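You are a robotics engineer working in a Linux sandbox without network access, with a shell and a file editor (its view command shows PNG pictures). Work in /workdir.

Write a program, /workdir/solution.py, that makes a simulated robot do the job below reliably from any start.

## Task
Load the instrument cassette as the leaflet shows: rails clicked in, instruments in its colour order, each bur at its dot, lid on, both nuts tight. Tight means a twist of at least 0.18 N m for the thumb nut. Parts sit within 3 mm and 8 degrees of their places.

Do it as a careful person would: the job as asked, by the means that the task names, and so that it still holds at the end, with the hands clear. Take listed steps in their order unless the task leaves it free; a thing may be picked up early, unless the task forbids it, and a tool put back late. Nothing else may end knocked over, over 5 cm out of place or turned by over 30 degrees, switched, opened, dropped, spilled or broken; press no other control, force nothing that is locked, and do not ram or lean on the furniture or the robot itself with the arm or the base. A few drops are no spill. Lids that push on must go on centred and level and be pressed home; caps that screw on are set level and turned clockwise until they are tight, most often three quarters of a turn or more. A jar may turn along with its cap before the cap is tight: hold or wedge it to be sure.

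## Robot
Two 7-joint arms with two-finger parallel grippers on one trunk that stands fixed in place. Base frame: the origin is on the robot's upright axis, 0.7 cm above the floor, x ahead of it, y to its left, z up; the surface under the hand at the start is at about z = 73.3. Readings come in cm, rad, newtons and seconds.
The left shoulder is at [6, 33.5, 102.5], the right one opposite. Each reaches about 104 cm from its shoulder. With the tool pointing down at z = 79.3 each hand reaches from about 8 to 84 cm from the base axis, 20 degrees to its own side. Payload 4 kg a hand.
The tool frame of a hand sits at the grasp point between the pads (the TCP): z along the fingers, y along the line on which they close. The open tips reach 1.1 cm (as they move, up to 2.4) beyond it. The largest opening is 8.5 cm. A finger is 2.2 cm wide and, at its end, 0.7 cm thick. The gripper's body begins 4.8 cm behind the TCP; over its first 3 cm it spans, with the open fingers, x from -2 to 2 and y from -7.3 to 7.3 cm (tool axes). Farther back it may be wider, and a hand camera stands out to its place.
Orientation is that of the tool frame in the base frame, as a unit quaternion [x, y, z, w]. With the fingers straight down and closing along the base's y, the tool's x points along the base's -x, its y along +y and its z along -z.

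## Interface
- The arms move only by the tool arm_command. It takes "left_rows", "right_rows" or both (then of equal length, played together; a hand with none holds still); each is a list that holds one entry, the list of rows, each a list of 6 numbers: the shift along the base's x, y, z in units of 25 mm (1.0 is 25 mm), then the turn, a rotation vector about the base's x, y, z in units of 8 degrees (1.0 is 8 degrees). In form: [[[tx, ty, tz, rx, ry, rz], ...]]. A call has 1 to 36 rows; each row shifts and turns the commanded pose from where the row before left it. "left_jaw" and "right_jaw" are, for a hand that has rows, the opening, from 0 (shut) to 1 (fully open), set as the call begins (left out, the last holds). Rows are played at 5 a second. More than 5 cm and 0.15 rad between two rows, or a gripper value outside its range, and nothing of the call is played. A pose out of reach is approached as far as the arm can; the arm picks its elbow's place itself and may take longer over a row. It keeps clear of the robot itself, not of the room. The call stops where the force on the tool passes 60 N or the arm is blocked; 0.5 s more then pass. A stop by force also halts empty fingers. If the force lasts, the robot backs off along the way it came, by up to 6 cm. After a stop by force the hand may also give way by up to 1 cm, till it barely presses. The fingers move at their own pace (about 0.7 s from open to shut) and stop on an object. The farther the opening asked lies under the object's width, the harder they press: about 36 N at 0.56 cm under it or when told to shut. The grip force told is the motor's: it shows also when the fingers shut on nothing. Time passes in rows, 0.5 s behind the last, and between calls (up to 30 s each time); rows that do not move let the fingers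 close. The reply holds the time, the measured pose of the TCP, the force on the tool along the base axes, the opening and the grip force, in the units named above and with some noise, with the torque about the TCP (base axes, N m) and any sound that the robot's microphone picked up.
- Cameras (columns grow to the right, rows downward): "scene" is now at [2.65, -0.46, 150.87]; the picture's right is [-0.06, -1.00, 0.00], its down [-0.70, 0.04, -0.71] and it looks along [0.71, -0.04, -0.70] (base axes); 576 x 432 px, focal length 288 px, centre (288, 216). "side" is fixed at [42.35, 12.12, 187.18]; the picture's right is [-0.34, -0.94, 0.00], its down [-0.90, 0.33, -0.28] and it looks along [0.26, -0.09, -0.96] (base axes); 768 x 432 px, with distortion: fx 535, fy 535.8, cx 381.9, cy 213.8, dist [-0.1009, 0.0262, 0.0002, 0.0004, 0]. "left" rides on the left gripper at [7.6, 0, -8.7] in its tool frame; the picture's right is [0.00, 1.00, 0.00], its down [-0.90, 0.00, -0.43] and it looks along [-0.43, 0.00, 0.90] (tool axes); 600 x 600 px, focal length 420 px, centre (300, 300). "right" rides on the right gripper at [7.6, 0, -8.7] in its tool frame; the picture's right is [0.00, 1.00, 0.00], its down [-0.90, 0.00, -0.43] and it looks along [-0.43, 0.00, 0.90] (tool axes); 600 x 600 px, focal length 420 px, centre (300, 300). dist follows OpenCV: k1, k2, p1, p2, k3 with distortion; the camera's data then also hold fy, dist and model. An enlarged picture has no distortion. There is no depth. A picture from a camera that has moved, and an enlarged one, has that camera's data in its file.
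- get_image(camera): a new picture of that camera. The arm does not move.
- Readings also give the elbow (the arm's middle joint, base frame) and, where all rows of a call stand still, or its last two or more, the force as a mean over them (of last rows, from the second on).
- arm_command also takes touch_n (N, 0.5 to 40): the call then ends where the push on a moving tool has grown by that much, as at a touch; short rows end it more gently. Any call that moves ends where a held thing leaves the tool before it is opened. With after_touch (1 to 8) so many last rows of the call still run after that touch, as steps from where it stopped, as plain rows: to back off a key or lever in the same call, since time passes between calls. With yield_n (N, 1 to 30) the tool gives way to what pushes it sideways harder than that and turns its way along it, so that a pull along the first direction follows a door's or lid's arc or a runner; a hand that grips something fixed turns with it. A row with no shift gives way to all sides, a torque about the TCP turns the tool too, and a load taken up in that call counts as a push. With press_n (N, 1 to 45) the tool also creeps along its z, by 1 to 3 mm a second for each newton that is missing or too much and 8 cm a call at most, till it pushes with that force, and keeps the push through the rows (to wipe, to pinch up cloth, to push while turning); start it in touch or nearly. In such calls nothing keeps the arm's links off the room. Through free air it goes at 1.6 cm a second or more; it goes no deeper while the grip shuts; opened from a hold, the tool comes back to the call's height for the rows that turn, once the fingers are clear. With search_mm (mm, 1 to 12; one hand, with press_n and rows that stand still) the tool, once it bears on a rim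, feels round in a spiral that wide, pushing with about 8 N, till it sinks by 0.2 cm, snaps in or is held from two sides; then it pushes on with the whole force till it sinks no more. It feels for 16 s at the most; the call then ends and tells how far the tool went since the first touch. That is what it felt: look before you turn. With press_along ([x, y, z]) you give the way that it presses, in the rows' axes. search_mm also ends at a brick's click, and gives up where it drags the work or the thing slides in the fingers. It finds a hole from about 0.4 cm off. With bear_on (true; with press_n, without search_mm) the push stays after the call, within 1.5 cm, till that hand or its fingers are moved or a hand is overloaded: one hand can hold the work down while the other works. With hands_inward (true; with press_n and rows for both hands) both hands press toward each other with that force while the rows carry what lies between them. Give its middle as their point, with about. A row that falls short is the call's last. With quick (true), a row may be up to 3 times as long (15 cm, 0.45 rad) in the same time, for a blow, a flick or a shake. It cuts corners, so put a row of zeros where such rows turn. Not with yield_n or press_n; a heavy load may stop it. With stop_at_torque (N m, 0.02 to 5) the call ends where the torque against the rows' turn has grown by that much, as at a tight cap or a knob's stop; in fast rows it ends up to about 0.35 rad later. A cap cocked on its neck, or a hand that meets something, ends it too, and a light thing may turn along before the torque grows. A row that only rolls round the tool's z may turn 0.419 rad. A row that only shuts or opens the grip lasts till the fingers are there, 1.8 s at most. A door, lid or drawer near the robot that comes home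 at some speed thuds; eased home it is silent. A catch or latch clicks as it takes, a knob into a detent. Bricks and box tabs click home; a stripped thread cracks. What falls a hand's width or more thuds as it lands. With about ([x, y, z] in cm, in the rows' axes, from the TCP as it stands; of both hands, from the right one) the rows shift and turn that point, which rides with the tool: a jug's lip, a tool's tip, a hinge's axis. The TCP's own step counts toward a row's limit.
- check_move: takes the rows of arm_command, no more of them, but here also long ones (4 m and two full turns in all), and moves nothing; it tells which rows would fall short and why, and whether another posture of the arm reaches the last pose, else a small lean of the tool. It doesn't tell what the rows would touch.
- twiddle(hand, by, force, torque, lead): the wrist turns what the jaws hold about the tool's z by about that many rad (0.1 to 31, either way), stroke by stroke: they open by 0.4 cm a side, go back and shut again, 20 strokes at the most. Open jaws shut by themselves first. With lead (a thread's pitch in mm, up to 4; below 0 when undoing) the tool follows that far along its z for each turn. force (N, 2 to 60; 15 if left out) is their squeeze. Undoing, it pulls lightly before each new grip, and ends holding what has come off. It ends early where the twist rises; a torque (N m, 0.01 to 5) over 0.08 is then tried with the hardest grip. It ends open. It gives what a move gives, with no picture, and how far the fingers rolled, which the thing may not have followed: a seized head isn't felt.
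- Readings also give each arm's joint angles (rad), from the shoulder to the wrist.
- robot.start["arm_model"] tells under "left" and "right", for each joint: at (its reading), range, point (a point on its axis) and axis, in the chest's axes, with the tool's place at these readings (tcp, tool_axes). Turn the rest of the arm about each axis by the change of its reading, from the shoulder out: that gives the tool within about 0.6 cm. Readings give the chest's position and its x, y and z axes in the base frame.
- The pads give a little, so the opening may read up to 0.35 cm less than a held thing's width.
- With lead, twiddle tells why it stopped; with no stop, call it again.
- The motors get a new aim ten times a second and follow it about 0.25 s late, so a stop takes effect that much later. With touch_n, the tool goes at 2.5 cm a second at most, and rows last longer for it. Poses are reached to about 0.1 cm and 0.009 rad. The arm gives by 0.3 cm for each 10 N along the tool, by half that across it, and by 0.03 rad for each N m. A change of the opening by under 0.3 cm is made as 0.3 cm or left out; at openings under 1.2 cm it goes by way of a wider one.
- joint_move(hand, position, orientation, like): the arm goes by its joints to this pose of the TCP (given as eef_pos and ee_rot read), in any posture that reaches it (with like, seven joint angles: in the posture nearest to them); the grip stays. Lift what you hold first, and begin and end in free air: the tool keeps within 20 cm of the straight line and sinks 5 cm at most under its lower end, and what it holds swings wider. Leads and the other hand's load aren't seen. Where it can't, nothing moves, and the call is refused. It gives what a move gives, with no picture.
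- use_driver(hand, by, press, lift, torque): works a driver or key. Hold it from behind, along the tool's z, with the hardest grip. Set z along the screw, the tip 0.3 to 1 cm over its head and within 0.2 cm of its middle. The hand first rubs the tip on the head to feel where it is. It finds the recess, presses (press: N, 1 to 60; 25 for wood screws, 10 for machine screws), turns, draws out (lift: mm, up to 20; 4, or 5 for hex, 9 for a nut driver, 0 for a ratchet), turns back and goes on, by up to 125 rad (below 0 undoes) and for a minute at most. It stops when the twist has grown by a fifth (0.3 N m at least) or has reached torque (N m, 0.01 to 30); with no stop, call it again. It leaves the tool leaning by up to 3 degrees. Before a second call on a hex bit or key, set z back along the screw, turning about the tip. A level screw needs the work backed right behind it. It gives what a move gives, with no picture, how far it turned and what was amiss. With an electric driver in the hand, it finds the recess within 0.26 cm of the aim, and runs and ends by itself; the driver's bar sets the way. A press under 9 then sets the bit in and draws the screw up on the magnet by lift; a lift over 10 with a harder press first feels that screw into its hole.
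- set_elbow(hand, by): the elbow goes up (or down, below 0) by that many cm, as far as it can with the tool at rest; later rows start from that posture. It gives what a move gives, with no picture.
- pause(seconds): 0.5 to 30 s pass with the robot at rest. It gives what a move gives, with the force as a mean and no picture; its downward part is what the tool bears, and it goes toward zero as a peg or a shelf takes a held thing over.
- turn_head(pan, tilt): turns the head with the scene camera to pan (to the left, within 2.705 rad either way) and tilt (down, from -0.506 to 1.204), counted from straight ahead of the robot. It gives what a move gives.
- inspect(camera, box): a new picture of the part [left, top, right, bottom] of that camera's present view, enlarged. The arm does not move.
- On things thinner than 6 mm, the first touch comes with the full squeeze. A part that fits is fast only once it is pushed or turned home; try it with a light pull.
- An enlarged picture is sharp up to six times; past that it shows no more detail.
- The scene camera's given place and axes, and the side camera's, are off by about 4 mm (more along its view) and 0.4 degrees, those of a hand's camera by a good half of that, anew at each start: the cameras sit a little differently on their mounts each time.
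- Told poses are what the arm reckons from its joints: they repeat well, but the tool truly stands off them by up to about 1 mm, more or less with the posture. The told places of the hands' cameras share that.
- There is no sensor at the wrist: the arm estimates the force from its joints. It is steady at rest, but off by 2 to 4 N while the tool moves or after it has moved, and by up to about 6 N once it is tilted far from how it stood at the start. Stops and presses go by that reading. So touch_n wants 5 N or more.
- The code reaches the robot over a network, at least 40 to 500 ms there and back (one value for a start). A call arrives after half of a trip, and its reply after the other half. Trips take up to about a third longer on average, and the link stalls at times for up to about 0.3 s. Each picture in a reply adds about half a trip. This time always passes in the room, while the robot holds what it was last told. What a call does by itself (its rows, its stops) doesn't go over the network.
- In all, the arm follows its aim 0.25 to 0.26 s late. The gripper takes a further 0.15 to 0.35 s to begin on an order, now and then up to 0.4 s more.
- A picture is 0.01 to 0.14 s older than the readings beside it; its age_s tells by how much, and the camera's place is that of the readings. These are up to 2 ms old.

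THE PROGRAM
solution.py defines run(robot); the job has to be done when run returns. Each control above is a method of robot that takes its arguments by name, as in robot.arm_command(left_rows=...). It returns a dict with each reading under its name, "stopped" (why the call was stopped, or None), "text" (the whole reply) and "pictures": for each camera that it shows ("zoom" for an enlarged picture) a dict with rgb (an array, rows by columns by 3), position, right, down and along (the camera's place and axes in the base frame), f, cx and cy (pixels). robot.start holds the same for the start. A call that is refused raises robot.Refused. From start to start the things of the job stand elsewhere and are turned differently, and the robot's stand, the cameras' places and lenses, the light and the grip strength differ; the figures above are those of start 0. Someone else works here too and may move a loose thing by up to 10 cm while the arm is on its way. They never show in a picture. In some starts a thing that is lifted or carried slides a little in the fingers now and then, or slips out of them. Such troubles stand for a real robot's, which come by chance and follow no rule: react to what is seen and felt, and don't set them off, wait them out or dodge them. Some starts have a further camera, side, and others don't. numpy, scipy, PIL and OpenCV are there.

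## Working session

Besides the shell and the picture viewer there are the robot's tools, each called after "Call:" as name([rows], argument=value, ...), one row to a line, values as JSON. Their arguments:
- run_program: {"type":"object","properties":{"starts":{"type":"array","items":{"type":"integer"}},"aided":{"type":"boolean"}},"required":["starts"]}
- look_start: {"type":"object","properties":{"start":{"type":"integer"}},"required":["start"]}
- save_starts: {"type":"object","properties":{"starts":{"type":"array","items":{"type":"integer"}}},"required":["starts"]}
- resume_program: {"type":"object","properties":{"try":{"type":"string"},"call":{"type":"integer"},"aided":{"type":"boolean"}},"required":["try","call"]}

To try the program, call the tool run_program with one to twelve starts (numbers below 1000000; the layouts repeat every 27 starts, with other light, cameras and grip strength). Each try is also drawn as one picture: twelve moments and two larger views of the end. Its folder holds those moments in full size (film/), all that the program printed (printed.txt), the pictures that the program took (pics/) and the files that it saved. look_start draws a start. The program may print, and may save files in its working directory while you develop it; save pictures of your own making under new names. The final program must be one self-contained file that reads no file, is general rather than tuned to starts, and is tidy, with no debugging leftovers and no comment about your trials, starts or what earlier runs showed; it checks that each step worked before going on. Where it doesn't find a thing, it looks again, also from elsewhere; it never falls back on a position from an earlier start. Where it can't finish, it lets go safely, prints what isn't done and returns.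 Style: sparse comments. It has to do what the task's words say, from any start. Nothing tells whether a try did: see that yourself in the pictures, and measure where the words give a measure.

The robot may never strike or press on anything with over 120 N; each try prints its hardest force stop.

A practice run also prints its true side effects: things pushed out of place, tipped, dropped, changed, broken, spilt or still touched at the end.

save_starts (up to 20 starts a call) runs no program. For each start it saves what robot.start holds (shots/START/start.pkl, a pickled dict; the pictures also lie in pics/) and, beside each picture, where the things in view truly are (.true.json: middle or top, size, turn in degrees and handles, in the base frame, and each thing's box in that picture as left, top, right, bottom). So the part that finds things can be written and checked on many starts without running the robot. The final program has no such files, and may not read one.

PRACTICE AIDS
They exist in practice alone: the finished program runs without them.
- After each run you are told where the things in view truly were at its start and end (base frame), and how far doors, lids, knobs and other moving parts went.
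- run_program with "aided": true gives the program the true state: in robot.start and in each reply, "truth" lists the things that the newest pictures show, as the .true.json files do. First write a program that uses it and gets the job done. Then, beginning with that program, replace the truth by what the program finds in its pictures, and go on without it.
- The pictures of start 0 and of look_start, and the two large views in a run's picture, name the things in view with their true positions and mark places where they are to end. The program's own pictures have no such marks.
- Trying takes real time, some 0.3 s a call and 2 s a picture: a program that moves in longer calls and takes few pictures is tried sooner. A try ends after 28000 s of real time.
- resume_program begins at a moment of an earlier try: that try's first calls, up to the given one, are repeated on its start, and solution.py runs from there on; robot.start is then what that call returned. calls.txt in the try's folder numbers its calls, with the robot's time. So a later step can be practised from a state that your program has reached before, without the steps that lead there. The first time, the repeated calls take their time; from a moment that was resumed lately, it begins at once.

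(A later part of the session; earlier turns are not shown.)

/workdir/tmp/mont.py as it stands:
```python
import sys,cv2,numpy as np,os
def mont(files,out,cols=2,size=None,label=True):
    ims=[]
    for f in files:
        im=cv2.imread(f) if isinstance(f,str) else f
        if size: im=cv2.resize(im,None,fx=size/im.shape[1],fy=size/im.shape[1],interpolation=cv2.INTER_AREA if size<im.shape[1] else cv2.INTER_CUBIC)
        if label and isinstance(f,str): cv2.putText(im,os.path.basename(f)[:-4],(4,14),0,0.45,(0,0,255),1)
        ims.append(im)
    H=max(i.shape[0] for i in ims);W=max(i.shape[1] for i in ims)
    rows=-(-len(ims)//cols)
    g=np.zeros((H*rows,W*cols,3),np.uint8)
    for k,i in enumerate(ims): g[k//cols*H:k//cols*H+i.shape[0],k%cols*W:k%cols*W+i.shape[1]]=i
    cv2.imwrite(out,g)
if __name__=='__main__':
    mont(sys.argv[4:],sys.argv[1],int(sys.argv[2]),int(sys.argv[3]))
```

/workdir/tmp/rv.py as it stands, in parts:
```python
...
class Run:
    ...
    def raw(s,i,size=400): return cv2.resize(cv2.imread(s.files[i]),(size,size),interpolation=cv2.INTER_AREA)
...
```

```bash
cd /workdir && cat src/f_cell.py
```

```text
# ---------------------------------------------------------------- the workplace: finding things

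ROUGH_TABLE = 73.3
PRINTED_HUES = {'red': 2, 'orange': 25, 'yellow': 48, 'green': 120, 'purple': 262}
DOT_TINTS = {'grey': (.93, .94, .98), 'gold': (1.09, .91, .47), 'white': (1.27, 1.25, 1.26),
             'brown': (.74, .52, .46), 'pink': (1.2, .84, .99), 'black': (.4, .4, .41)}


class Cell:
    """What is known of the table and the things on it, and how it is found out."""

    def __init__(self, robot):
        self.robot, self.readings = robot, dict(robot.start)
        self.arms = [Arm(self, 'left'), Arm(self, 'right')]
        self.head = Camera(self, 'scene')
        self.table = ROUGH_TABLE
        self.surveyed = False
        self.fast = False                         # the part in work was heard to click in, or felt to be tight
        self.last_goal = None                     # the arm that travelled last, and where to
        self.cassette, self.leaflet = Thing('cassette', CASSETTE), Thing('leaflet', LEAFLET)
        self.boards = [Thing('plain board', PLAIN_BOARD), Thing('tool board', TOOL_BOARD)]
        self.rails = [Rail('right rail', -4), Rail('left rail', 4)]
        self.block, self.lid = Block(), Lid()
        self.instruments = [Instrument(colour) for colour in PRINTED_HUES]
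        self.burs = [Bur(colour) for colour in BURS]
        self.nuts = [Nut('left nut', STUD_Y), Nut('right nut', -STUD_Y)]

    @property
    def parts(self):
        return [*self.rails, self.block, *self.instruments, *self.burs, self.lid, *self.nuts]

    @property
    def travel_height(self):
        return self.table + 8

    def call(self, control, **arguments):
        reply = getattr(self.robot, control)(**arguments)
        self.readings.update(reply)
        for sound in re.findall('snap|click|pop', str(reply.get('heard'))):
            self.fast = sound != 'pop'
        return reply

    def obstacles(self, *but):
        but += tuple(arm.held for arm in self.arms)
        return [(thing.shape, thing.pose) for thing in [self.cassette, self.leaflet, *self.boards, *self.parts]
                if thing.pose is not None and thing not in but]

    def tall_things(self):
        return [] if self.leaflet.pose is None else [(LEAFLET, self.leaflet.pose)]

    def nearest_arm(self, point):
        return min(self.arms, key=lambda arm: norm(point - arm.shoulder))

    def best_stance(self, arm, poses, costs, points, obstacles, others=None):
        """The cheapest tool pose that shows the arm the points and keeps it off these postures of the other."""
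        joints, strain = arm.posture(poses)
        costs = costs + strain + .4 * abs(joints - arm.joints).max(1)
        if others is not None:
            costs += (np.maximum(0, ELBOW_ROOM + 10 - arm.room(joints, others)) / 3) ** 2
        hand = gripper(arm.opening)
        costs[hand.lowest(poses) < self.travel_height - 1] = np.inf
        best, least = None, np.inf
        for i in np.argsort(costs)[:400]:
            if costs[i] >= least:
                break
            camera = poses[i] @ CAMERA
            local = apply(inv(camera), points)
            hidden = (abs(local[:, :2]) > .68 * local[:, 2:]).any(1)
            for shape, pose in [(hand, poses[i]), *obstacles]:
                hidden |= shape.hides(pose, camera[:3, 3], points)
            if costs[i] + 6 * hidden.mean() < least and arm.clearance(poses[i:i + 1], obstacles)[0] > 3:
                best, least = poses[i], costs[i] + 6 * hidden.mean()
        if best is None:
            raise Setback('there is no place to look from')
        return best

    @staticmethod
    def stances(target, distances, elevations):
        """Tool poses whose cameras have the target in the part of the picture that the fingers leave free."""
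        distance, elevation, azimuth, roll = every(distances, elevations, ALL_ROUND, ALL_ROUND[::2])
        cameras = (shift(*target) @ turn('z', azimuth) @ turn('y', 90 - elevation) @ DOWN @ shift(0, 0, -distance)
                   @ turn('z', roll) @ turn('x', -12))
        return cameras @ inv(CAMERA), abs(distance / distances[0] - 1) * 3 + abs(elevation - elevations[0]) / 20

    def go_over(self, arm, target, distance, points=None):
        poses, costs = self.stances(target, (distance, 1.2 * distance), (90, 80, 70, 60, 50))
        points = [target] if points is None else points
        arm.travel(self.best_stance(arm, poses, costs, points, self.tall_things()), FULL_OPENING)

    def survey(self):
        for arm in self.arms:
            arm.travel(arm.home)
        overview = self.find_boards()
        self.cassette.pose = shift(*np.mean([board.pose[:3, 3] for board in self.boards], axis=0))
        for arm, board in zip(self.arms, self.boards):
            self.cassette.pose = self.find_cassette(arm, self.cassette.pose)
            self.calibrate(arm)
            if self.leaflet.pose is None:
                self.find_leaflet(overview)
            self.survey_board(board)
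        self.read_leaflet()
        self.surveyed = True
        return True

    def find_boards(self):
        pan, tilt = self.readings['head pan, tilt']
        for aside in (0, .35, -.35):
            if aside:
                self.call('turn_head', pan=pan + aside, tilt=tilt)
            plane = self.head.look().footprint(self.table + 1)[0]
            view = self.head.look(plane[:3, 3] + (5, 0, 0), 140)
            scale, reach = 5, 70
            wood = np.uint8(likeness(view.flatten(plane, reach, scale), 'wood') > .5)
            wood = cv2.morphologyEx(cv2.medianBlur(wood, 5), cv2.MORPH_CLOSE, np.ones((3 * scale,) * 2))
            squares = [plane @ shift(x / scale - reach, y / scale - reach, -1) @ turn('z', (45 - angle) % 90 - 45)
                       for (y, x), sides, angle in map(cv2.minAreaRect, cv2.findContours(
                           wood, cv2.RETR_EXTERNAL, cv2.CHAIN_APPROX_SIMPLE)[0])
                       if 20 * scale < min(sides) and max(sides) < 33 * scale]
            if len(squares) >= 2:
                squares = sorted(squares, key=lambda pose: apart(pose, plane)[0])[:2]
                for board, pose in zip(self.boards, sorted(squares, key=lambda pose: -pose[1, 3])):
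                    board.pose = pose
                return view
        raise Setback('the boards with the parts are not in sight')

    def find_cassette(self, arm, near):
        for x, y in ((0, 0), (-10, 0), (0, -10), (0, 10), (8, 0)):
            place = shift(x, y, 0) @ near
            self.go_over(arm, place[:3, 3], 30, apply(place, box(11, 11, 0)))
            view = arm.camera.look()
            for reach, height in itertools.product((13, 20), (FLOOR, RIM + LID_TOP)[:1 + self.surveyed]):
                pose = fit_grid(view, place, height, reach=reach)
                if pose is not None and abs(pose[2, 3] - self.table) < (.6 if self.surveyed else 3):
                    return pose
        raise Setback('the cassette is not in sight')

    def calibrate(self, arm):
        """Corrects the camera's mount, so that it shows the fingers where they are and the cassette level."""
        tool, camera = arm.tool, arm.camera
        views = [camera.look(apply(tool, [(0, 4.5 * side, .2)])[0], 5.5) for side in (1, -1)]
        for view in views:
            view.blockers = []
        seen, share = fit(pads(arm.opening), tool, views, (.25, .25, .3, 0, 0, 0))
        if share < .6:
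            raise Setback(f'the {arm.name} camera does not show its fingers')
        tip = apply(tool, [UP])[0]
        level = frame(Rotation.from_rotvec(np.cross(self.cassette.pose[:3, 2], UP)), tip) @ shift(*-tip)
        change = level @ tool @ inv(seen)
        camera.correction = camera.correction @ inv(views[0].pose) @ change @ views[0].pose
        self.cassette.pose = levelled(change @ self.cassette.pose)
        self.table = self.cassette.pose[2, 3]

    def find_leaflet(self, view):
        foot = shift(*self.cassette.pose[:3, 3] + (24, 0, .3))
        fits = [fit(LEAFLET, foot @ shift(0, y, 0) @ turn('y', 30), [view], (4, 5, .1, 0, 1.5, 6), foot)
                for y in (-5, 0, 5, 10)]
        self.leaflet.pose = max(fits, key=lambda result: result[1])[0]

    def read_leaflet(self):
        """Gives each instrument its notch, from the colour bars in the leaflet's fourth picture."""
        panel, scale = self.leaflet.pose @ shift(0, 13.5, 13.5) @ turn('y', 90), 16
        for arm in (*self.arms, None):
            flat = self.head.look(panel[:3, 3], 30).flatten(panel, 8, scale)
            hue, saturation, _ = cv2.split(cv2.cvtColor(flat / np.float32(np.percentile(flat, 80, (0, 1))), cv2.COLOR_RGB2HSV))
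            bars = [ndimage.gaussian_filter(np.float32((abs((hue - PRINTED_HUES[part.colour] + 180) % 360 - 180) < 10)
                                                       & (saturation > .25)), (.3 * scale, 1.5 * scale))
                    for part in self.instruments]
            places = np.array([np.unravel_index(bar.argmax(), bar.shape) for bar in bars]) / scale
            order = np.argsort(places[:, 0])
            if min(bar.max() for bar in bars) > .08 and (abs(np.diff(places[order], axis=0) - (.65, 0)) < (.4, 1.5)).all():
                self.instruments = [self.instruments[i] for i in order]
                for notch, part in zip(range(2, -3, -1), self.instruments):
                    part.seat = shift(RAIL_X + notch * NOTCH_PITCH, 0, FLOOR + 1.15) @ turn('z', 90)
                return
            if arm:
                arm.travel(arm.home)
        raise Setback('the leaflet cannot be read')

    def read_dots(self):
        """Gives each bur its hole, from the dots on the block."""
        block, arm = self.block, self.nearest_arm(self.boards[1].centre)
        dots, beside = (np.transpose(every(BLOCK_HOLES, y, 1.5)) for y in (.75, -.7))
        for distance in (24, 30, 38):
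            self.go_over(arm, block.centre, distance, apply(raised(block.pose, .2), dots))
            view = arm.camera.look(block.centre, 17)
            pose = fit(BLOCK, block.pose, [view], (.2, .2, .2, .5, .5, .5))[0]
            tints = np.array([view.tint(dot, .2).ravel() / view.tint(blue, .2).ravel()[2]
                              for dot, blue in zip(apply(pose, dots), apply(pose, beside))])
            misses = ((np.array([DOT_TINTS[part.colour] for part in self.burs])[:, None] - tints) ** 2).sum(2)
            burs, holes = linear_sum_assignment(misses)
            if np.sort(misses[burs, holes])[-2] < .12:
                for part, hole in zip(self.burs, holes):
                    part.seat = block.seat @ shift(BLOCK_HOLES[hole], 0, .3)
                return
        raise Setback('the dots on the block cannot be told apart')

    def survey_board(self, board):
        """Measures the board, and looks on and around it for the parts whose places are not known."""
        arm = self.arms[self.boards.index(board)]
        board.pose[2, 3] = self.table
        self.go_over(arm, board.centre, 38, apply(board.pose, box(16, 16, 0)))
        view = arm.camera.look()
        board.pose = max((fit(board.shape, board.pose, [view], (off, off, .05, 0, 0, 2 * off)) for off in (.5, 1, 1, 4, 4)),
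                         key=lambda result: result[1])[0]
        for part in self.parts:
            if part.pose is None and part not in self.burs:
                pose = self.guess(part, [view], board.centre)[0]
                if pose is not None and apart(pose, board.pose)[0] < 30:
                    part.pose = pose
        if board.shape is TOOL_BOARD:
            views = [arm.camera.look(place, 24) for place in apply(board.pose, [(10, 8, 1), (10, -8, 1)])]
            board.pose = fit(TOOL_BOARD, board.pose, views, (.15, .15, .02, 0, 0, .4))[0]
            for part in self.burs:
                if part.pose is None:
                    part.pose = max((self.guess(part, [view], board.centre) for view in views), key=lambda found: found[1])[0]

    def starts(self, part, view):
        """Rough poses at which the view may show the part, each with its spread, its axes and what hides it."""
        shape, others = part.shape, [other for other in self.parts if other is not part and other.pose is not None]
        if part.pose is not None and part.seat is not None and self.offset(part, part.pose)[0] < 1:
            yield raised(self.seat_of(part), .4), (.2, .2, .4, *[10 / shape.radius] * 3), None, self.obstacles(part)
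        if isinstance(part, Bur):
            clutter = [(other.shape, other.pose) for other in others if other not in self.burs] + self.tall_things()
            if part.colour in ('grey', 'white') and norm(view.footprint(self.table)[0][:3, 3] - self.cassette.centre) > 10:
                clutter.append((CASSETTE, self.cassette.pose))
            spots = spot_burs(view.without(clutter), shape, self.table + 1.1)
            for hole in self.boards[1].pose @ RACK_HOLES:
                if self.has_colour(part, hole, view):
                    yield hole, (.2, .2, .1, 1, 1, 0), None, [(TOOL_BOARD, self.boards[1].pose)]
        else:
            spots = spot_patches(view, shape, self.table + shape.centres[0, 2] + 1)
            spots = [spot for spot in spots if all(other.shape is not shape or norm(other.centre[:2] - spot[:2, 3]) > 2
                                                   for other in others)]
        for spot, lying in itertools.product(spots, part.lies):
            yield spot @ lying @ shift(*-(shape.centres[0] if shape is NUT else shape.middle)), part.spread, spot, ()

    @staticmethod
    def has_colour(part, pose, view):
        head = apply(pose, part.shape.centres[:1])
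        if not view.shows(head)[0]:
            return False
        tint = view.tint(head[0], .4)
        shade = 'black' if tint.max() < .45 else 'grey' if tint.max() < .93 else 'white'
        return likeness(tint, part.colour).item() > .4 and part.colour not in {'black', 'grey', 'white'} - {shade}

    def guess(self, part, views, near):
        """The part's pose from one view or two, or None, and how good a find it is."""
        view, best, most = views[0], None, 0
        if part is self.lid:
            for spot in spot_patches(view, LID, self.table + 5):
                start = raised(spot, -4.6) @ turn('z', -90 if spot[1, 0] > 0 else 90)
                pose = fit_grid(view, start, LID_TOP)
                if pose is not None and apart(pose, start)[0] < 3:
                    return pose, 1
            return best, most
        for start, *hints in [*self.starts(part, view)] * len(views):
            pose, share = fit(part.shape, start, views, *hints)
            merit = share - .003 * norm(apply(start, [part.shape.middle]) - near)
            if share > part.least_share and merit > most and (part not in self.burs or self.has_colour(part, pose, view)):
                best, most = part.tidy(pose), merit
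        return best, most

    def examine(self, part):
        """Measures the part, about where it is believed to be, from two places of a camera."""
        arm, size = self.nearest_arm(part.centre), 2 * part.shape.radius + 4
        corners = apply(part.pose, part.shape.points[::5])
        self.go_over(arm, part.centre, max(22, 1.1 * size), corners)
        view = arm.camera.look(part.centre, size)
        pose = self.guess(part, [view], part.centre)[0]
        if pose is None:
            part.pose = self.guess(part, [arm.camera.look(part.centre, size + 20)], part.centre)[0]
            return False
        part.pose = pose
        if part is not self.lid:
            angle, length = every(ALL_ROUND, (11, 8))
            steps = turn('z', heading(pose[:3, part.long_axis]) + angle)[:, :3, 0] * length[:, None]
            costs = abs(np.cos(np.radians(angle))) * 1.5 - length / 5
            arm.travel(self.best_stance(arm, shift(*steps.T) @ arm.aim, costs, apply(raised(pose, .3), part.shape.points[::5]),
                                        self.obstacles(part)))
            part.pose = self.guess(part, [view, arm.camera.look(part.centre, size)], part.centre)[0]
        return part.pose is not None

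    def locate(self, part):
        board = self.boards[part in (self.block, *self.instruments, *self.burs)]
        near = board.centre if part.pose is None else part.centre
        for _ in range(3):
            if part.pose is not None and self.examine(part):
                return
        part.pose = None
        if norm(near - board.centre) < 22:
            self.survey_board(board)
        if part.pose is None or not self.examine(part):
            self.search(part, near)

    def search(self, part, near):
        middle = np.mean([board.centre for board in self.boards], axis=0)
        places = middle + np.transpose(every((-22, -4, 14), np.arange(-50, 51, 20), 0))
        for place in [near, *sorted(places, key=lambda place: norm(place - near))]:
            arm = self.nearest_arm(place)
            self.go_over(arm, place, 32, place + box(10, 10, 0))
            part.pose = self.guess(part, [arm.camera.look(place, 26 + 2 * part.shape.radius)], place)[0]
            if part.pose is not None and self.examine(part):
                return
        raise Setback(f'the {part.name} is not in sight')

    def base_of(self, part):
        """The thing against which the part's place is measured."""
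        return self.block if part in self.burs else self.lid if part in self.nuts else self.cassette

    def seat_of(self, part):
        """The part's final pose; of equal ones, the nearest."""
        seats = self.cassette.pose @ part.seat @ part.symmetries
        return seats[apart(seats, part.pose)[1].argmin()]

    def offset(self, part, pose):
        """How far from its seat that pose is: sideways, upward at its highest end, and in angle."""
        error = inv(self.seat_of(part)) @ pose
        ends = apply(error, part.shape.points) - part.shape.points
        angle = np.degrees(np.arccos(min(1, error[2, 2]))) if isinstance(part, Round) else apart(error, np.eye(4))[1]
        return norm(apply(error, [part.shape.middle])[0, :2]), ends[:, 2].max(), angle

    def move_work(self, pose):
        """The cassette is now at that pose, with all that is in it."""
        motion = levelled(pose) @ inv(self.cassette.pose)
        for thing in [self.cassette, *(part for part in self.parts if part.seated)]:
            thing.pose = motion @ thing.pose

    def follow_cassette(self):
        if self.surveyed:
            self.move_work(self.find_cassette(self.nearest_arm(self.cassette.centre), self.cassette.pose))

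    def register(self, arm, base):
        """The motion that takes the base from where the arm's camera shows it to where it is believed to be."""
        if base is self.block:
            held = [body for arm in self.arms for body in arm.obstacles()[1:]]
            seen, share = fit(BLOCK, base.pose, [arm.camera.look(base.centre, 18)], (.2, .2, .15, .3, .3, .5),
                              blockers=self.obstacles(base) + held)
            seen = seen if share > .55 else None
        else:
            seen = fit_grid(arm.camera.look(base.centre, 25), base.pose, LID_TOP if base is self.lid else FLOOR)
        if seen is not None and np.greater(apart(seen, base.pose), (.7, 3)).any():
            raise Setback('the cassette has moved')
        return None if seen is None else base.pose @ inv(seen)

    def post_watcher(self, holder, tools, part, pose):
        """Sets the other hand's camera on the part, as the holder will have it at the last of these tool poses."""
        watcher = holder.other
        points = apply(pose, np.transpose(every(0, 0, (.1, .6, 1.2, 1.8))) if isinstance(part, Round) else part.shape.points)
        target = points.mean(0)
        poses, costs = self.stances(target, (30, 38), (45, 35, 55))
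        poses, costs = np.concatenate([[watcher.aim], poses]), np.r_[-.5, costs]
        rays = (poses @ CAMERA)[:, :3, 3] - target
        costs += 4 * (1 - norm(np.cross(unit(rays), unit((tools[-1] @ CAMERA)[:3, 3] - target)), axis=1))
        costs[(norm(rays, axis=1) > 44) | (abs(unit(rays)[:, 2] - .68) > .2)] = np.inf
        stance = self.best_stance(watcher, poses, costs, points, [*self.obstacles(part), (gripper(2), tools[-1])],
                                  np.linspace(*holder.posture(tools)[0], 5))
        if (stance != watcher.aim).any():
            watcher.travel(stance, FULL_OPENING)
```

```bash
cd /workdir && cat src/h_job.py exp/dev.py tmp/rv.py tmp/lg.sh
```

```text
# ---------------------------------------------------------------- the job

ATTEMPTS = 7
EMPTY = .1                                        # the opening of fingers that hold nothing


class Job:
    def __init__(self, robot):
        self.cell = Cell(robot)
        self.troubles = (Setback, robot.Refused)

    def take(self, part, plan):
        cell, arm, grasp = self.cell, plan.arm, plan.grasp
        arm.travel(raised(plan.tool, HOVER), max(grasp['opening'], 3.5))
        view = arm.camera.look(part.centre, 2 * part.shape.radius + 3)
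        if part is cell.lid:
            pose = fit_grid(view, part.pose, LID_TOP)
            share = pose is not None
        else:
            pose, share = fit(part.shape, part.pose, [view], (.2, .2, .03, 0, 0, 1.5), shift(*part.centre),
                              cell.obstacles(part, *cell.burs) if isinstance(part, Round) and part.pose[2, 2] > .9 else ())
        if share < .55:
            raise Setback(f'the {part.name} is no longer where it was')
        part.pose = pose
        tool = pose @ grasp['pose']
        arm.move(raised(tool, 1.5), pace=.3, **arm.jaw(grasp['opening']))
        arm.push(raised(tool, -.1), pace=.3, touch_n=8)
        if arm.tool[2, 3] - tool[2, 3] > .3:
            raise Setback(f'the fingers met something on the way to the {part.name}')
        arm.set_opening(0)
        if abs(arm.opening - grasp['width'] + .1) > .35 or arm.opening < EMPTY:
            raise Setback(f'the fingers did not close on the {part.name}')
        arm.held, arm.grip = part, inv(arm.tool) @ pose
        arm.move(raised(tool, 1.5), pace=.4)

    def put_down(self, arm, goal):
        tool = goal @ inv(arm.grip)
        arm.travel(raised(tool, 1.5))
        arm.push(raised(tool, -.25), pace=.3, touch_n=8)
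        self.let_go(arm)

    @staticmethod
    def let_go(arm):
        arm.held.pose, arm.held = arm.tool @ arm.grip, None
        arm.set_opening(arm.opening + RELEASE)
        arm.move(raised(arm.aim, 2), pace=.5)
        arm.rise()

    def roll(self, arm, start, end):
        arm.travel(raised(start, 1), 0)
        arm.push(raised(start, -.3))
        arm.push(raised(end, -.3))
        arm.move(raised(end, .5), pace=.2)
        arm.rise()

    def views_of(self, part, pose, arm):
        """Views of the part by both hands, brought into line by the thing that it goes on."""
        cell, base = self.cell, self.cell.base_of(part)
        views = []
        for eye in (arm, arm.other):
            motion = cell.register(eye, base)
            if motion is None:
                continue
            if eye is arm:
                seen = inv(motion) @ base.pose
                cell.move_work(inv(motion) @ cell.cassette.pose)
                motion = base.pose @ inv(seen)
            views.append(eye.camera.look(apply(pose, [part.shape.middle])[0], 2 * part.shape.radius + 3).moved(motion))
        if not views:
            raise Setback(f'the {base.name} is not in sight')
        return views

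    def measure_grip(self, arm, motion):
        """Finds how the part sits in the fingers."""
        cell, part = self.cell, arm.held
        pose = arm.tool @ arm.grip
        if part is cell.lid:
            pose = fit_grid(arm.other.camera.look(pose[:3, 3] + LID_TOP * UP, 26).moved(motion), pose, LID_TOP)
        else:
            views, blockers = self.views_of(part, pose, arm), cell.obstacles()
            fits = [fit(part.shape, pose, views, (.2, .1, .2, 1.5, 4, 1.5), arm.tool @ shift(0, 0, 2), blockers)]
            if fits[0][1] < .85:
                fits += [fit(part.shape, pose, views, (.5, .15, .5, 3, 15, 3), arm.tool @ shift(0, 0, 2), blockers)
                         for _ in range(2)]
            pose, share = max(fits, key=lambda result: result[1])
            pose = pose if share > .5 else None
        if pose is None:
            raise Setback(f'the {part.name} cannot be made out in the fingers')
        arm.grip = inv(arm.tool) @ pose

    def insert(self, part, plan):
        cell, arm = self.cell, plan.arm
        seat = inv(cell.cassette.pose) @ raised(plan.goal, -part.let_go)

        def tool_at(height):
            return raised(cell.cassette.pose @ seat, height) @ inv(arm.grip)

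        def height():
            return arm.tool[2, 3] - tool_at(0)[2, 3]

        motion = cell.register(arm.other, cell.base_of(part))
        if motion is None and part is cell.lid:
            raise Setback('the cassette is not in sight')
        arm.travel(tool_at(part.entry + 1))
        for _ in range(3):
            self.measure_grip(arm, motion)
            if not Planner(cell, part).clear(tool_at(part.let_go)[None], arm.opening, -.1)[0]:
                raise Setback(f'the {part.name} has slid in the fingers')
            arm.move(tool_at(part.entry + .6), pace=.3)
            arm.move(tool_at(part.entry + .25), pace=.2)
            inside = max(part.entry - .5, -.1)
            arm.push(tool_at(inside), pace=.12)
            for radius in (.12, .25):
                if height() > max(inside, 0) + .27:
                    arm.push(*shift(*lathe((-.05, radius), sides=8).T) @ arm.aim, arm.aim, pace=.1)
            if height() < max(inside, 0) + .27:
                break
            arm.move(tool_at(part.entry + 1), pace=.4)
        else:
            raise Setback(f'the {part.name} does not go into its seat')
        arm.push(tool_at(part.let_go or -.2), pace=.15)
        if isinstance(part, Nut):
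            arm.twiddle(3)
        elif not part.let_go:
            arm.press(part.force)
        self.let_go(arm)

    def tighten(self, part, arm):
        """Runs the nut down till the twist rises, then measures the twist that it holds."""
        place = shift(*part.centre[:2], self.cell.seat_of(part)[2, 3])
        grasps = part.grasps[:len(ALL_ROUND)]
        tools, opening = place @ grasps['pose'], grasps[0]['opening']
        tool = tools[np.argmin(Planner.effort(arm, tools) + .1 * abs(arm.posture(tools)[0][:, 6]))]
        for _ in range(6):
            arm.travel(tool, opening)
            if arm.twiddle(20):
                break
        arm.travel(tool, opening)
        self.cell.fast = self.twist(arm) > TIGHT
        arm.set_opening(opening)
        arm.rise()

    def twist(self, arm):
        """The mean torque against turning on with shut fingers, less what is read with open ones."""
        torques = []
        for step in range(13):
            if step == 6:
                arm.set_opening(0)
            arm.push(arm.aim @ turn('z', 2), pace=.1)
            torques.append(arm.reading('ft_torque')[2])
        return np.mean(torques[7:]) - np.mean(torques[:6])

    def push_home(self, part, arm):
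        """Presses on the part's top with shut fingers."""
        top = part.shape.points[:, 2].max()
        for x in part.press_at:
            table = from_above(0, 0, top, 0, places=(x,), yaws=ALL_ROUND if isinstance(part, Round) else (0, 180))
            tools = part.pose @ table['pose']
            costs = table['cost'] + Planner.effort(arm, tools) + apart(tools, arm.aim)[1] / 200
            tool = tools[np.argmin(costs + 5 * ~Planner(self.cell, part).clear(raised(tools, -part.let_go), 0))]
            arm.travel(raised(tool, 1), 0)
            arm.push(raised(tool, -.2), pace=.3)
            arm.press(part.force)
            arm.rise()

    def check(self, part, arm):
        """How far the part still stands above its seat, or None if it is not in it."""
        cell, seat = self.cell, self.cell.seat_of(part)
        if part is cell.lid:
            cell.go_over(arm, part.centre, 28, apply(seat, LID.points))
            pose = fit_grid(arm.camera.look(part.centre, 28), seat, LID_TOP)
            share = pose is not None
        else:
            pose, share = fit(part.shape, raised(seat, .1), self.views_of(part, seat, arm), (.1, .1, .25, 1.5, 1.5, .5),
                              blockers=cell.obstacles(part))
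        if share < .5:
            return None
        aside, above, angle = cell.offset(part, pose)
        if aside > part.leeway + .1 or angle > 7:
            return None
        part.pose = pose
        return above

    def secure(self, part, arm):
        """Takes a part that is in its seat home, if it is not yet; tells whether it is."""
        for _ in range(4):
            above = self.check(part, arm)
            if isinstance(part, Rail) and self.cell.fast:
                return True
            if above is None:
                return False
            if above < part.leeway and (self.cell.fast or not part.locks):
                return True
            (self.tighten if isinstance(part, Nut) else self.push_home)(part, arm)
        return False

    def load(self, part):
        """Takes the part to its seat, or a stage nearer to it; tells whether it is there."""
        cell = self.cell
        if part.seat is None:
            cell.read_dots()
        cell.locate(part)
        if np.less(cell.offset(part, part.pose), (.6, part.entry + .3, 10)).all():
            if self.secure(part, cell.nearest_arm(part.centre)):
                return True
        planner = Planner(cell, part)
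        plan = planner.best()
        if plan is None:
            self.roll(*planner.stroke())
            return False
        if not plan.final:
            self.take(part, plan)
            self.put_down(plan.arm, plan.goal)
            return False
        hover = raised(plan.goal, part.entry + 1 - part.let_go)
        cell.post_watcher(plan.arm, np.array([plan.tool, hover @ plan.grasp['pose']]), part, hover)
        self.take(part, plan)
        self.insert(part, plan)
        return self.secure(part, plan.arm)

    def set_aside(self, arm):
        """Lays what the hand holds on a bare place the way it lay before, or else back where it was."""
        part = arm.held
        lying = turn('z', ALL_ROUND) @ shift(*-part.centre) @ part.pose
        lying = raised(lying, -np.minimum(part.shape.lowest(lying), gripper(arm.opening).lowest(lying @ inv(arm.grip))))
        goals = np.concatenate([[part.pose], *(place @ lying for place in Planner(self.cell, part).free_places())])
        tools = goals @ inv(arm.grip)
        costs = Planner.effort(arm, tools) + np.dot((.02, .005), apart(tools, arm.aim))
        self.put_down(arm, goals[np.argmin(np.r_[20, costs[1:]])])

    def free_hands(self):
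        for arm in self.cell.arms:
            if arm.held and arm.opening < EMPTY:
                fallen = arm.tool @ arm.grip
                arm.held.pose, arm.held = raised(fallen, self.cell.table + .5 - arm.held.shape.lowest(fallen)), None
            if arm.held:
                self.set_aside(arm)
            elif gripper(arm.opening).lowest(arm.tool) < self.cell.travel_height - 2:
                arm.set_opening(arm.opening + RELEASE)
                arm.rise()

    def persist(self, what, step, *arguments):
        """Repeats the step till it tells of success, and sorts things out after each setback."""
        cell, doubt = self.cell, False
        for arm in cell.arms:
            arm.shunned.clear()
        for _ in range(ATTEMPTS):
            try:
                if doubt:
                    self.free_hands()
                    cell.follow_cassette()
                    doubt = False
                if step(*arguments):
                    return
            except self.troubles as trouble:
                print(f'{what}: {trouble}'[:90])
                doubt, (arm, goal) = True, cell.last_goal
                arm.shunned.append(goal)
        raise Setback(f'no success with the {what}')

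    def review(self):
        """Looks over the loose contents before they are covered."""
        cell, arm = self.cell, self.cell.arms[1]
        cell.go_over(arm, cell.cassette.centre, 28, apply(cell.cassette.pose, CASSETTE.points))
        cell.post_watcher(arm, np.array([arm.aim] * 2), cell.block, raised(cell.block.pose, 2))
        for part in (cell.block, *cell.instruments, *cell.burs):
            above = self.check(part, arm)
            part.seated = above is not None and above < 1.5 * part.leeway
            part.pose = cell.seat_of(part)
        return True

    def load_all(self, parts):
        for part in parts:
            if not part.seated:
                self.cell.fast = False
                self.persist(part.name, self.load, part)
                part.seated, part.pose = True, self.cell.seat_of(part)

    def work(self):
        cell = self.cell
        self.persist('survey', cell.survey)
        contents = [*cell.rails, cell.block, *cell.instruments, *cell.burs]
        self.load_all(contents)
        self.persist('review', self.review)
        self.load_all([*contents, cell.lid, *cell.nuts])

    def withdraw(self):
        self.free_hands()
        for arm in self.cell.arms:
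            arm.travel(arm.home)
        return True


def run(robot):
    job = Job(robot)
    for stage in (job.work, lambda: job.persist('withdrawal', job.withdraw)):
        try:
            stage()
        except Setback as trouble:
            print(f'Gave up: {trouble}.')
    missing = [part.name for part in job.cell.parts if not part.seated]
    print(f'Not done: {", ".join(missing)}.' if missing else 'The cassette is loaded and closed.')


import pickle, time, traceback, functools
OUT = open('out.txt', 'w'); LOG = []; FITS = []; TRUTH = {}; DEPTH = [0]; NPIC = [0]
np.set_printoptions(precision=2, suppress=True, linewidth=200)
def say(*a): print(' ' * DEPTH[0], *a, file=OUT, flush=True)
def vec(T): return None if T is None else ' '.join(f'{x:.2f}' for x in T[:3, 3]) + ' |' + ' '.join(f'{x:.1f}' for x in Rotation.from_matrix(T[:3, :3]).as_euler('xyz', degrees=True))
import warnings; warnings.filterwarnings('ignore', 'Gimbal')
def short(a):
    if isinstance(a, np.ndarray) and a.shape == (4, 4): return '<' + vec(a) + '>'
    if isinstance(a, Plan): return f"Plan({a.arm.name} c{a.cost:.1f} w{a.grasp['width']:.1f} g<{vec(a.grasp['pose'])}> t<{vec(a.tool)}> to<{vec(a.goal @ a.grasp['pose'])}>)"
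    if hasattr(a, 'name'): return a.name
    if isinstance(a, View): return f'V{a.id}'
    if isinstance(a, (list, tuple)): return '[' + ','.join(map(short, a[:4])) + ']'
    if isinstance(a, (float, np.floating)): return f'{a:.2f}'
    return str(a)[:50].replace('\n', '')
def rel(c, h):
    a = c.arms[h == 'right']
    if a.held is None or a.held.seat is None: return ''
    X = inv(c.cassette.pose @ a.held.seat) @ a.tool @ a.grip
    return 'rel ' + vec(X) if norm(X[:3, 3]) < 5 else ''
_call = Cell.call
def call(s, name, **k):
    t = time.time(); r = _call(s, name, **k)
    T = {}
    for x in r.get('truth') or []: T.setdefault(x['name'], []).append(x)
    TRUTH.update(T)
    LOG.append((len(LOG) + 1, name, k, '', {a: b for a, b in s.readings.items() if a not in ('pictures', 'arm_model')}, time.time() - t))
    if name in ('inspect', 'get_image'): NPIC[0] += 1
    else:
        h = k.get('hand') or ('left' if 'left_rows' in k else 'right')
        ex = [l for l in r['text'].split('\n') if not l.startswith(('left_', 'right_', 'time', 'chest', 'head pan', 'left joints', 'right joints')) and 'mean' not in l]
        say(f'  #{len(LOG)} {s.readings["time"]:.0f}s', h[0], *(f'{a.replace(h + "_", "")}={len(b[0]) if a.endswith("rows") else short(b)}' for a, b in k.items()), np.array(r.get(h + '_eef_pos')), 'F', np.array(r.get(h + '_contact_force')), 'w', r.get(h + '_gripper_width'), r.get(h + '_grip_force'), rel(s, h), *ex)
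    return r
Cell.call = call
_vi = View.__init__
def vi(s, picture, white, *a): _vi(s, picture, white, *a); s.id = NPIC[0] - 1; s.white = white
View.__init__ = vi
def pack(v): return dict(id=v.id, white=v.white, pose=v.pose, blockers=[(b.pieces, p) for b, p in v.blockers])
_fit = fit
def fit(shape, pose, views, spread, axes=None, blockers=()):
    r = _fit(shape, pose, views, spread, axes, blockers)
    FITS.append(dict(call=len(LOG), shape=shape.pieces, pose=pose, views=[pack(v) for v in views], spread=spread, axes=axes, blockers=[(b.pieces, p) for b, p in blockers], out=r))
    say(f'    ~fit{len(FITS) - 1}', shape.pieces[0][0], short(views), short(r))
    return r
_fg = fit_grid
def fit_grid(view, pose, height, **k):
    r = _fg(view, pose, height, **k)
    FITS.append(dict(call=len(LOG), grid=height, pose=pose, views=[pack(view)], k=k, out=r))
    say(f'  grid{len(FITS) - 1}', short(view), short(r), '' if r is None else 'd' + short(inv(pose) @ r))
    return r
def trace(cls, *names):
    for n in names:
        if not hasattr(cls, n): continue
        def w(f, n=n):
            @functools.wraps(f)
            def g(s, *a, **k):
                say('>', n, *(short(x) for x in a if hasattr(x, 'name'))); DEPTH[0] += 1; t = time.time()
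                try: r = f(s, *a, **k)
                except Setback as e: say('!! Setback', e); raise
                finally: DEPTH[0] -= 1
                if r is not None: say('<', n, short(r), f'{time.time() - t:.1f}s')
                return r
            return g
        setattr(cls, n, w(getattr(cls, n)))
NAMES={'grey bur':'tapered bur','gold bur':'diamond bur','white bur':'ceramic bur','brown bur':'coarse sanding bur','pink bur':'fine sanding bur','black bur':'polishing bur','lid':'cassette lid','bur block':'bur block','red instrument':'blunt probe','yellow instrument':'small curette','green instrument':'groove file','purple instrument':'edge lifter','orange instrument':'packing spatula'}
trace(Cell, 'survey', 'examine', 'read_leaflet', 'read_dots', 'post_watcher', 'search', 'survey_board')
trace(Planner, 'best', 'stroke')
trace(Cell, 'offset')
if 'Job' in globals(): trace(Job, *[n for n, f in vars(Job).items() if not n.startswith('_') and n not in ('persist', 'load_all', 'work') and type(f).__name__ == 'function'])
def dump():
    pickle.dump(LOG, open('log.pkl', 'wb')); pickle.dump(FITS, open('fits.pkl', 'wb'))
def guarded(f):
    def run(robot):
        try: f(robot)
        except Exception: say(traceback.format_exc()); print(traceback.format_exc()[-400:])
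        finally: dump()
    return run
# helpers on a run's recorded fits:  R=Run('011_start1'); R.view(id); R.show([fit numbers]); R.truth(call)
import sys,pickle,glob,os,json,time
sys.path.insert(0,'/workdir/tmp')
from dv import load,mont,stack
for f in sorted(glob.glob('/workdir/src/[a-z]_*.py')): exec(open(f).read())
np.set_printoptions(precision=2, suppress=True, linewidth=200)
import warnings; warnings.filterwarnings('ignore', 'Gimbal')
def vec(T): return None if T is None else np.r_[T[:3,3],Rotation.from_matrix(T[:3,:3]).as_euler('xyz',degrees=True)].round(2)
def draw(view,items,blockers=(),crop=None,zoom=.6,dot=1):
    im=np.uint8(np.clip(view.rgb*180,0,255))[:,:,::-1].copy()
    for (shape,pose),col in zip(items,[(0,0,255),(0,255,0),(255,0,0)]*20):
        X,n,c=view.outline(shape,pose,blockers)
        for u in view.project(X): cv2.circle(im,tuple(np.int32(u.round())),dot,col,-1)
    if crop:
        shape,pose=items[0]; u=view.project(apply(pose,shape.points)); c=(u.max(0)+u.min(0))/2; r=min(np.ptp(u,axis=0).max()*zoom+10,max(im.shape)/2)
        im=cv2.resize(cv2.getRectSubPix(im,(int(2*r),)*2,tuple(map(float,c))),(crop,crop),interpolation=cv2.INTER_AREA)
    return im
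NAMES={'grey bur':'tapered bur','gold bur':'diamond bur','white bur':'ceramic bur','brown bur':'coarse sanding bur','pink bur':'fine sanding bur','black bur':'polishing bur','lid':'cassette lid','bur block':'bur block','red instrument':'blunt probe','yellow instrument':'small curette','green instrument':'groove file','purple instrument':'edge lifter','orange instrument':'packing spatula'}
def unpack(bl): return [(Shape(*p),T) for p,T in bl]
class Run:
    def __init__(s,name):
        s.dir=f'/workdir/runs/{name}'; s.L=pickle.load(open(s.dir+'/log.pkl','rb')); s.F=pickle.load(open(s.dir+'/fits.pkl','rb'))
        s.calls=[l for l in s.L if l[1] in('inspect','get_image')]
        fs=sorted(glob.glob(s.dir+'/pics/*.png'),key=lambda f:int(os.path.basename(f).split('_')[0]))
        s.files=fs[len(fs)-len(s.calls):]
        s.meta={}
        for f in s.F:
            for v in f['views']: s.meta.setdefault(v['id'],v)
    def view(s,i):
        m=i if isinstance(i,dict) else s.meta.get(i)
        if m is None:
            cam=s.calls[i][2]['camera']; j=min((j for j in s.meta if s.calls[j][2]['camera']==cam and j>4),key=lambda j:j)
            js=[j for j in s.meta if s.calls[j][2]['camera']==cam]; j=js[min(3,len(js)-1)]
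            v0=View(load(s.files[j]),s.meta[j]['white']); v=View(load(s.files[i]),s.meta[j]['white'])
            v.pose=v.pose@inv(v0.pose)@s.meta[j]['pose']; st=s.calls[i][4]
            v.blockers=[(gripper(st[h+'_gripper_width']),frame(Rotation.from_quat(st[h+'_ee_rot']),st[h+'_eef_pos'])) for h in('left','right')]
            return v
        v=View(load(s.files[m['id']]),m['white'],unpack(m['blockers'])); v.pose=m['pose']; return v
    def args(s,n):
        f=s.F[n]; return dict(shape=Shape(*f['shape']),pose=f['pose'],views=[s.view(v) for v in f['views']],spread=f['spread'],axes=f['axes'],blockers=unpack(f['blockers']))
    def ims(s,n,size=400,zoom=.6,start=True):
        a=s.args(n); return [draw(v,[(a['shape'],s.F[n]['out'][0])]+[(a['shape'],a['pose'])]*start,a['blockers'],size,zoom) for v in a['views']]
    def raw(s,i,size=400): return cv2.resize(cv2.imread(s.files[i]),(size,size),interpolation=cv2.INTER_AREA)
    def truth(s,call=10**9):
        T={}
        for l in s.L:
            if l[0]>call: break
            N={}
            if l[1] in('inspect','get_image'):
                for x in l[4].get('truth') or []: N.setdefault(x['name'],[]).append(x)
            T.update(N)
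        return T
#!/bin/sh
# tmp/lg.sh run from to [width] [lines]: compact log
grep -v '~fit' runs/$1/out.txt | awk -v a="#$2 " -v n=$2 -v m=$3 'match($0,/^ *#[0-9]+ /){k=substr($0,index($0,"#")+1)+0; if(k>=n)p=1; if(k>m)exit} p{print}' | sed 's/  */ /g; s/the force on the tool changed by as much.*/TOUCH/; s/; the commanded pose.*//; s/stopped in row/STOP/; s/ *$//' | grep -v 'views_of\|free_hands' | uniq | cut -c1-${4:-170} | head -${5:-70}
```

```bash
cd /workdir && python3 tmp/sum.py 015 | cut -c1-420; grep -n 'load grey' runs/015_start13/out.txt | head -3; ls runs/015_start13 | head -20
```

```text
== 015_start1 1398 rigR:60[* .09] lefR:51[* .43] burB:49[-.00] oraI:45[.07] purI:39[.03] greI:40[.02] yelI:44[.04] redI:39[.04] greB:120[ROLL PUT .21 PUSH .02] golB:57[SEAR -.08] whiB:104[PUT .22 PUSH -.16] broB:50[.04] pinB:40[-.01] blaB:43[-.01 .02 .01 .06 -.02 .05 .04 .00 -.05 .03 -.01 .01 -.01] lid:65[.08] lefN:241[.58 TIGH tw.21 .02] rigN:279[.59 TIGH tw.38 .04]
== 015_start3 1550 rigR:134[PUT PUT * -.01] lefR:79[!#85 left rail is no longer where it w! * .32] burB:54[-.02] oraI:71[SEAR .03] purI:43[.09] greI:45[.04] yelI:44[.07] redI:48[.05] greB:83[PUT -.05] golB:41[.17] whiB:42[.01] broB:75[PUT .01] pinB:69[!#455 fingers met something on way to p! .03] blaB:48[.01 .02 .05 .03 .04 -.00 .00 .01 -.02 .01 .03 .01 -.03] lid:66[.15] lefN:255[.60 TIGH tw.21 .07] rigN:319[.58 TIGH
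== 015_start6 1805 rigR:60[* .70] lefR:74[PUT * .43] burB:60[-.02] oraI:42[.04] purI:43[.03] greI:42[-.00] yelI:46[.03] redI:38[.02] greB:49[-.00] golB:101[PUT .06] whiB:78[PUT .17] broB:184[!#405 brown bur has slid in fingers! SET PUT !#460 brown bur does not go into its se! SET PUT .02] pinB:319[PUT !#519 pink bur is no longer where it wa! PUT PUT .29 PUSH -.10] blaB:43[.00 -.01 .05 .08 .06 .03 .04 -.05 -.03 .00 .0
== 015_start9 1459 rigR:55[* -.00] lefR:78[PUT * -.01] burB:46[-.02] oraI:41[.07] purI:42[.05] greI:42[.03] yelI:50[.04] redI:41[.07] greB:90[PUT .00] golB:71[PUT -.05] whiB:40[.01] broB:87[!#390 brown bur cannot be made out in f! SET PUT -.02] pinB:41[-.03] blaB:74[PUT -.10 .03 .04 -.01 .05 .04 .03 -.01 -.03 .02 -.01 -.03 -.13] lid:61[-.03] lefN:246[.61 TIGH tw.35 .08] rigN:323[!#641 cassette has moved! SET PUT .59 
== 015_start13 1904 rigR:255[.18 PUSH .22 PUSH .23 PUSH .23 PUSH .15 PUSH .18 PUSH .10 PUSH .17 PUSH * .00] lefR:81[PUT * .02] burB:50[-.00] oraI:53[.05] purI:42[.02] greI:43[.03] yelI:43[.05] redI:44[.05] greB:156[ROLL ROLL ROLL ROLL ROLL ROLL ROLL] golB:88[PUT -.02] whiB:132[!#503 fingers did not close on white bu! !#517 fingers did not close on white bu! PUT .01] broB:74[PUT -.01] pinB:78[PUT -.04] blaB:51[-.04 -.
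== 015_start16 1565 rigR:82[PUT * .40] lefR:74[PUT * .16] burB:42[-.01] oraI:45[.07] purI:36[.13] greI:37[.05] yelI:37[.08] redI:38[.01] greB:121[ROLL !#301 right arm does not reach there! PUT -.03] golB:62[PUT thud !#360 held thing left tool; commanded p! -.03] whiB:57[ROLL .01] broB:104[!#453 right arm was held up! SET PUT -.10] pinB:42[-.01] blaB:41[-.04 .01 -.00 .02 .03 .03 .01 -.04 -.05 -.00 .07 .02 .00] lid:52[
== 015_start17 1648 rigR:51[* .03] lefR:84[PUT * .00] burB:43[.00] oraI:36[.06] purI:37[.01] greI:36[.05] yelI:38[.04] redI:36[.02] greB:309[!#278 fingers met something on way to g! PUT !#294 held thing left tool; commanded p! SEAR !#399 grey bur is not in sight! !#410 no second search! !#419 no second search! !#437 no second search! !#455 no second search!] golB:119[!#466 fingers did not close on gold bur! !#468 hel
== 015_start19 1618 rigR:54[* .02] lefR:76[PUT * -.02] burB:45[.01] oraI:38[.06] purI:41[.07] greI:40[.06] yelI:39[.03] redI:42[.05] greB:80[PUT -.01] golB:41[-.05] whiB:95[ROLL PUT .00] broB:39[.05] pinB:70[PUT -.01] blaB:84[PUT -.03 .10 -.01 .04 .05 .05 .06 -.02 -.06 .01 .02 -.14 -.14] lid:58[-.03] lefN:373[.62 TIGH tw.05 .07 TIGH tw.10 .08 TIGH tw.13 .10 TIGH tw.23 .06] rigN:371[PUT .59 TIGH tw.17 .06 TIGH tw.17 .
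== 015_start20 1694 rigR:169[PUT !#30 held thing left tool; commanded p! PUT !#46 held thing left tool; commanded p! PUT * .11] lefR:85[PUT * 1.08] burB:53[-.01] oraI:51[.06] purI:40[.04] greI:42[.05] yelI:41[.05] redI:99[!#295 red instrument has slid in finger! SET PUT .05] greB:47[-.04] golB:90[ROLL PUT -.06] whiB:83[ROLL ROLL .02] broB:72[PUT .01] pinB:71[!#515 fingers did not close on pink bur! -.01] blaB:48[-.02
942: > load grey bur
1002: > load grey bur
1059: > load grey bur
calls.txt
film
film.png
fits.pkl
log.pkl
out.txt
pics
printed.txt
solution.py
```

```bash
cd /workdir && sed -n '942,1130p' runs/015_start13/out.txt | grep -v '~fit' | sed 's/  */ /g' | cut -c1-200 | head -60; grep -n 'fit.*grey' runs/015_start13/out.txt | sed -n '1,200p' | awk '{print $4}' | uniq | tr '\n' ' '
```

```text
 > load grey bur
 > read_dots
 #385 649s r rows=8 jaw=1.00 [59.27 -2.21 89.79] F [ 1.4 -0.1 -0.3] w 8.52 0.0 
 > examine grey bur
 #387 652s r rows=9 jaw=1.00 [ 71.06 -24.16 87.47] F [ 0.8 -0.4 -0.6] w 8.52 0.0 
 > offset grey bur
 < offset [31.64,0.70,106.24] 0.0s
 #389 654s r rows=6 [ 79.31 -31.4 87.44] F [ 0.8 0.9 -0.1] w 8.52 0.0 
 > offset grey bur
 < offset [31.71,0.38,88.23] 0.0s
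 < examine True 9.6s
 > offset grey bur
 < offset [31.68,0.58,92.24] 0.0s
 > best
 > stroke
 < stroke [right,<75.59 -24.58 78.98 |-180.0 15.0 -130.9>,<77.10 -25.89 78.98 |180.0 15.0 -130.9>] 0.6s
 > roll right
 #391 662s r rows=21 jaw=0.00 [ 75.6 -24.54 80.04] F [ 0.7 0.7 -1. ] w 0.0 27.8 
 #392 665s r rows=8 [ 75.66 -24.56 79.05] F [-1. -0.7 5.3] w 0.0 26.9 
 #393 668s r rows=12 [ 77.32 -25.88 79.01] F [ 0.7 -0.1 2.9] w 0.0 26.9 
 #394 670s r rows=6 [ 77.14 -25.8 79.45] F [ 0.9 0.1 -0.8] w 0.0 27.2 
 #395 672s r rows=6 [ 77.2 -25.83 85.42] F [ 2.2 -0.3 0.2] w 0.0 27.4 
 < load False 31.7s
 > load grey bur
 > examine grey bur
 #396 675s r rows=13 jaw=1.00 [ 73.76 -19.67 87.82] F [-0.5 0.3 -0.3] w 8.52 0.1 
 > offset grey bur
 < offset [31.68,0.58,92.24] 0.0s
 #398 678s r rows=6 [ 77.39 -29.98 87.79] F [-0.4 0.2 0.3] w 8.52 0.0 
 > offset grey bur
 < offset [32.61,0.86,103.07] 0.0s
 < examine True 8.8s
 > offset grey bur
 < offset [32.57,0.52,90.29] 0.0s
 > best
 > stroke
 < stroke [right,<76.41 -25.41 78.89 |-180.0 0.0 -130.8>,<77.77 -26.59 78.89 |-180.0 0.0 -130.8>] 0.8s
 > roll right
 #400 684s r rows=13 jaw=0.00 [ 76.45 -25.42 79.92] F [ 0.2 -0.7 -0.6] w 0.0 25.3 
 #401 686s r rows=8 [ 76.54 -25.38 78.92] F [ 0.5 -1.1 3.8] w 0.0 25.1 
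 #402 689s r rows=11 [ 77.83 -26.45 78.92] F [-2.8 1.1 4.4] w 0.0 24.6 
 #403 691s r rows=6 [ 77.79 -26.6 79.39] F [ 0.9 -0.9 -0.9] w 0.0 25.3 
 #404 693s r rows=6 [ 77.69 -26.55 85.16] F [0.6 0.2 0.6] w 0.0 24.8 
 < load False 26.9s
 > load grey bur
 > examine grey bur
 #405 697s r rows=13 jaw=1.00 [ 74.6 -20.3 87.82] F [-0.6 -0.8 -0.6] w 8.52 0.0 
 > offset grey bur
 < offset [32.57,0.52,90.29] 0.0s
 #407 699s r rows=5 [ 67.56 -16.46 87.77] F [0.6 0.6 0.5] w 8.52 0.1 
 > offset grey bur
 < offset [33.20,0.83,100.35] 0.0s
 < examine True 8.1s
 > offset grey bur
 < offset [33.19,0.61,92.40] 0.0s
 > best
 > stroke
 < stroke [right,<77.78 -26.22 79.01 |-180.0 15.0 -119.3>,<76.03 -25.25 79.01 |-180.0 15.0 -119.3>] 0.8s
 > roll right
 #409 705s r rows=13 jaw=0.00 [ 77.8 -26.24 80.06] F [ 1.1 0.6 -0.6] w 0.0 25.6 
[V10] [V11] [V153] [V153,V154] [V155] [V155,V156] [V157] [V157,V158] [V159] [V159,V160] [V161] [V161,V162] 
```

```bash
cd /workdir && cat > tmp/a1.py <<'E'
exec(open('tmp/rv.py').read())
R=Run('015_start13')
ims=[R.raw(i,400) for i in (9,11,153,155,157,159,161,163)]
cv2.imwrite('tmp/o.png',mont(ims,4))
E
sed -n 1,40p tmp/dv.py | grep -n 'def mont' -A8; python3 tmp/a1.py; grep -n 'stroke \[' runs/015_start13/out.txt | cut -c1-150
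```

```text
994:  < stroke [right,<75.59 -24.58 78.98 |-180.0 15.0 -130.9>,<77.10 -25.89 78.98 |180.0 15.0 -130.9>] 0.6s
1051:  < stroke [right,<76.41 -25.41 78.89 |-180.0 0.0 -130.8>,<77.77 -26.59 78.89 |-180.0 0.0 -130.8>] 0.8s
1108:  < stroke [right,<77.78 -26.22 79.01 |-180.0 15.0 -119.3>,<76.03 -25.25 79.01 |-180.0 15.0 -119.3>] 0.8s
1165:  < stroke [right,<76.04 -25.68 78.91 |180.0 0.0 -125.0>,<77.68 -26.83 78.91 |180.0 0.0 -125.0>] 0.7s
1222:  < stroke [right,<77.85 -26.14 79.06 |-180.0 15.0 -115.0>,<76.04 -25.30 79.06 |-180.0 15.0 -115.0>] 0.5s
1279:  < stroke [right,<77.17 -25.57 79.07 |-180.0 15.0 -127.8>,<75.59 -24.35 79.07 |-180.0 15.0 -127.8>] 0.4s
1336:  < stroke [right,<75.69 -24.63 78.98 |180.0 15.0 -133.3>,<77.15 -26.01 78.98 |180.0 15.0 -133.3>] 0.5sTraceback (most recent call last):
  File "/workdir/tmp/a1.py", line 4, in <module>
    cv2.imwrite('tmp/o.png',mont(ims,4))
                            ~~~~^^^^^^^
  File "/workdir/tmp/mont.py", line 13, in mont
    cv2.imwrite(out,g)
    ~~~~~~~~~~~^^^^^^^
cv2.error: OpenCV(4.12.0) :-1: error: (-5:Bad argument) in function 'imwrite'
> Overload resolution failed:
>  - Expected 'filename' to be a str or path-like object
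>  - Expected 'filename' to be a str or path-like object
```

```bash
cd /workdir && cat tmp/mont.py; sed -i "s/cv2.imwrite('tmp\/o.png',mont(ims,4))/mont(ims,'tmp\/o.png',4)/" tmp/a1.py; python3 tmp/a1.py
```

```text
import sys,cv2,numpy as np,os
def mont(files,out,cols=2,size=None,label=True):
    ims=[]
    for f in files:
        im=cv2.imread(f) if isinstance(f,str) else f
        if size: im=cv2.resize(im,None,fx=size/im.shape[1],fy=size/im.shape[1],interpolation=cv2.INTER_AREA if size<im.shape[1] else cv2.INTER_CUBIC)
        if label and isinstance(f,str): cv2.putText(im,os.path.basename(f)[:-4],(4,14),0,0.45,(0,0,255),1)
        ims.append(im)
    H=max(i.shape[0] for i in ims);W=max(i.shape[1] for i in ims)
    rows=-(-len(ims)//cols)
    g=np.zeros((H*rows,W*cols,3),np.uint8)
    for k,i in enumerate(ims): g[k//cols*H:k//cols*H+i.shape[0],k%cols*W:k%cols*W+i.shape[1]]=i
    cv2.imwrite(out,g)
if __name__=='__main__':
    mont(sys.argv[4:],sys.argv[1],int(sys.argv[2]),int(sys.argv[3]))
```

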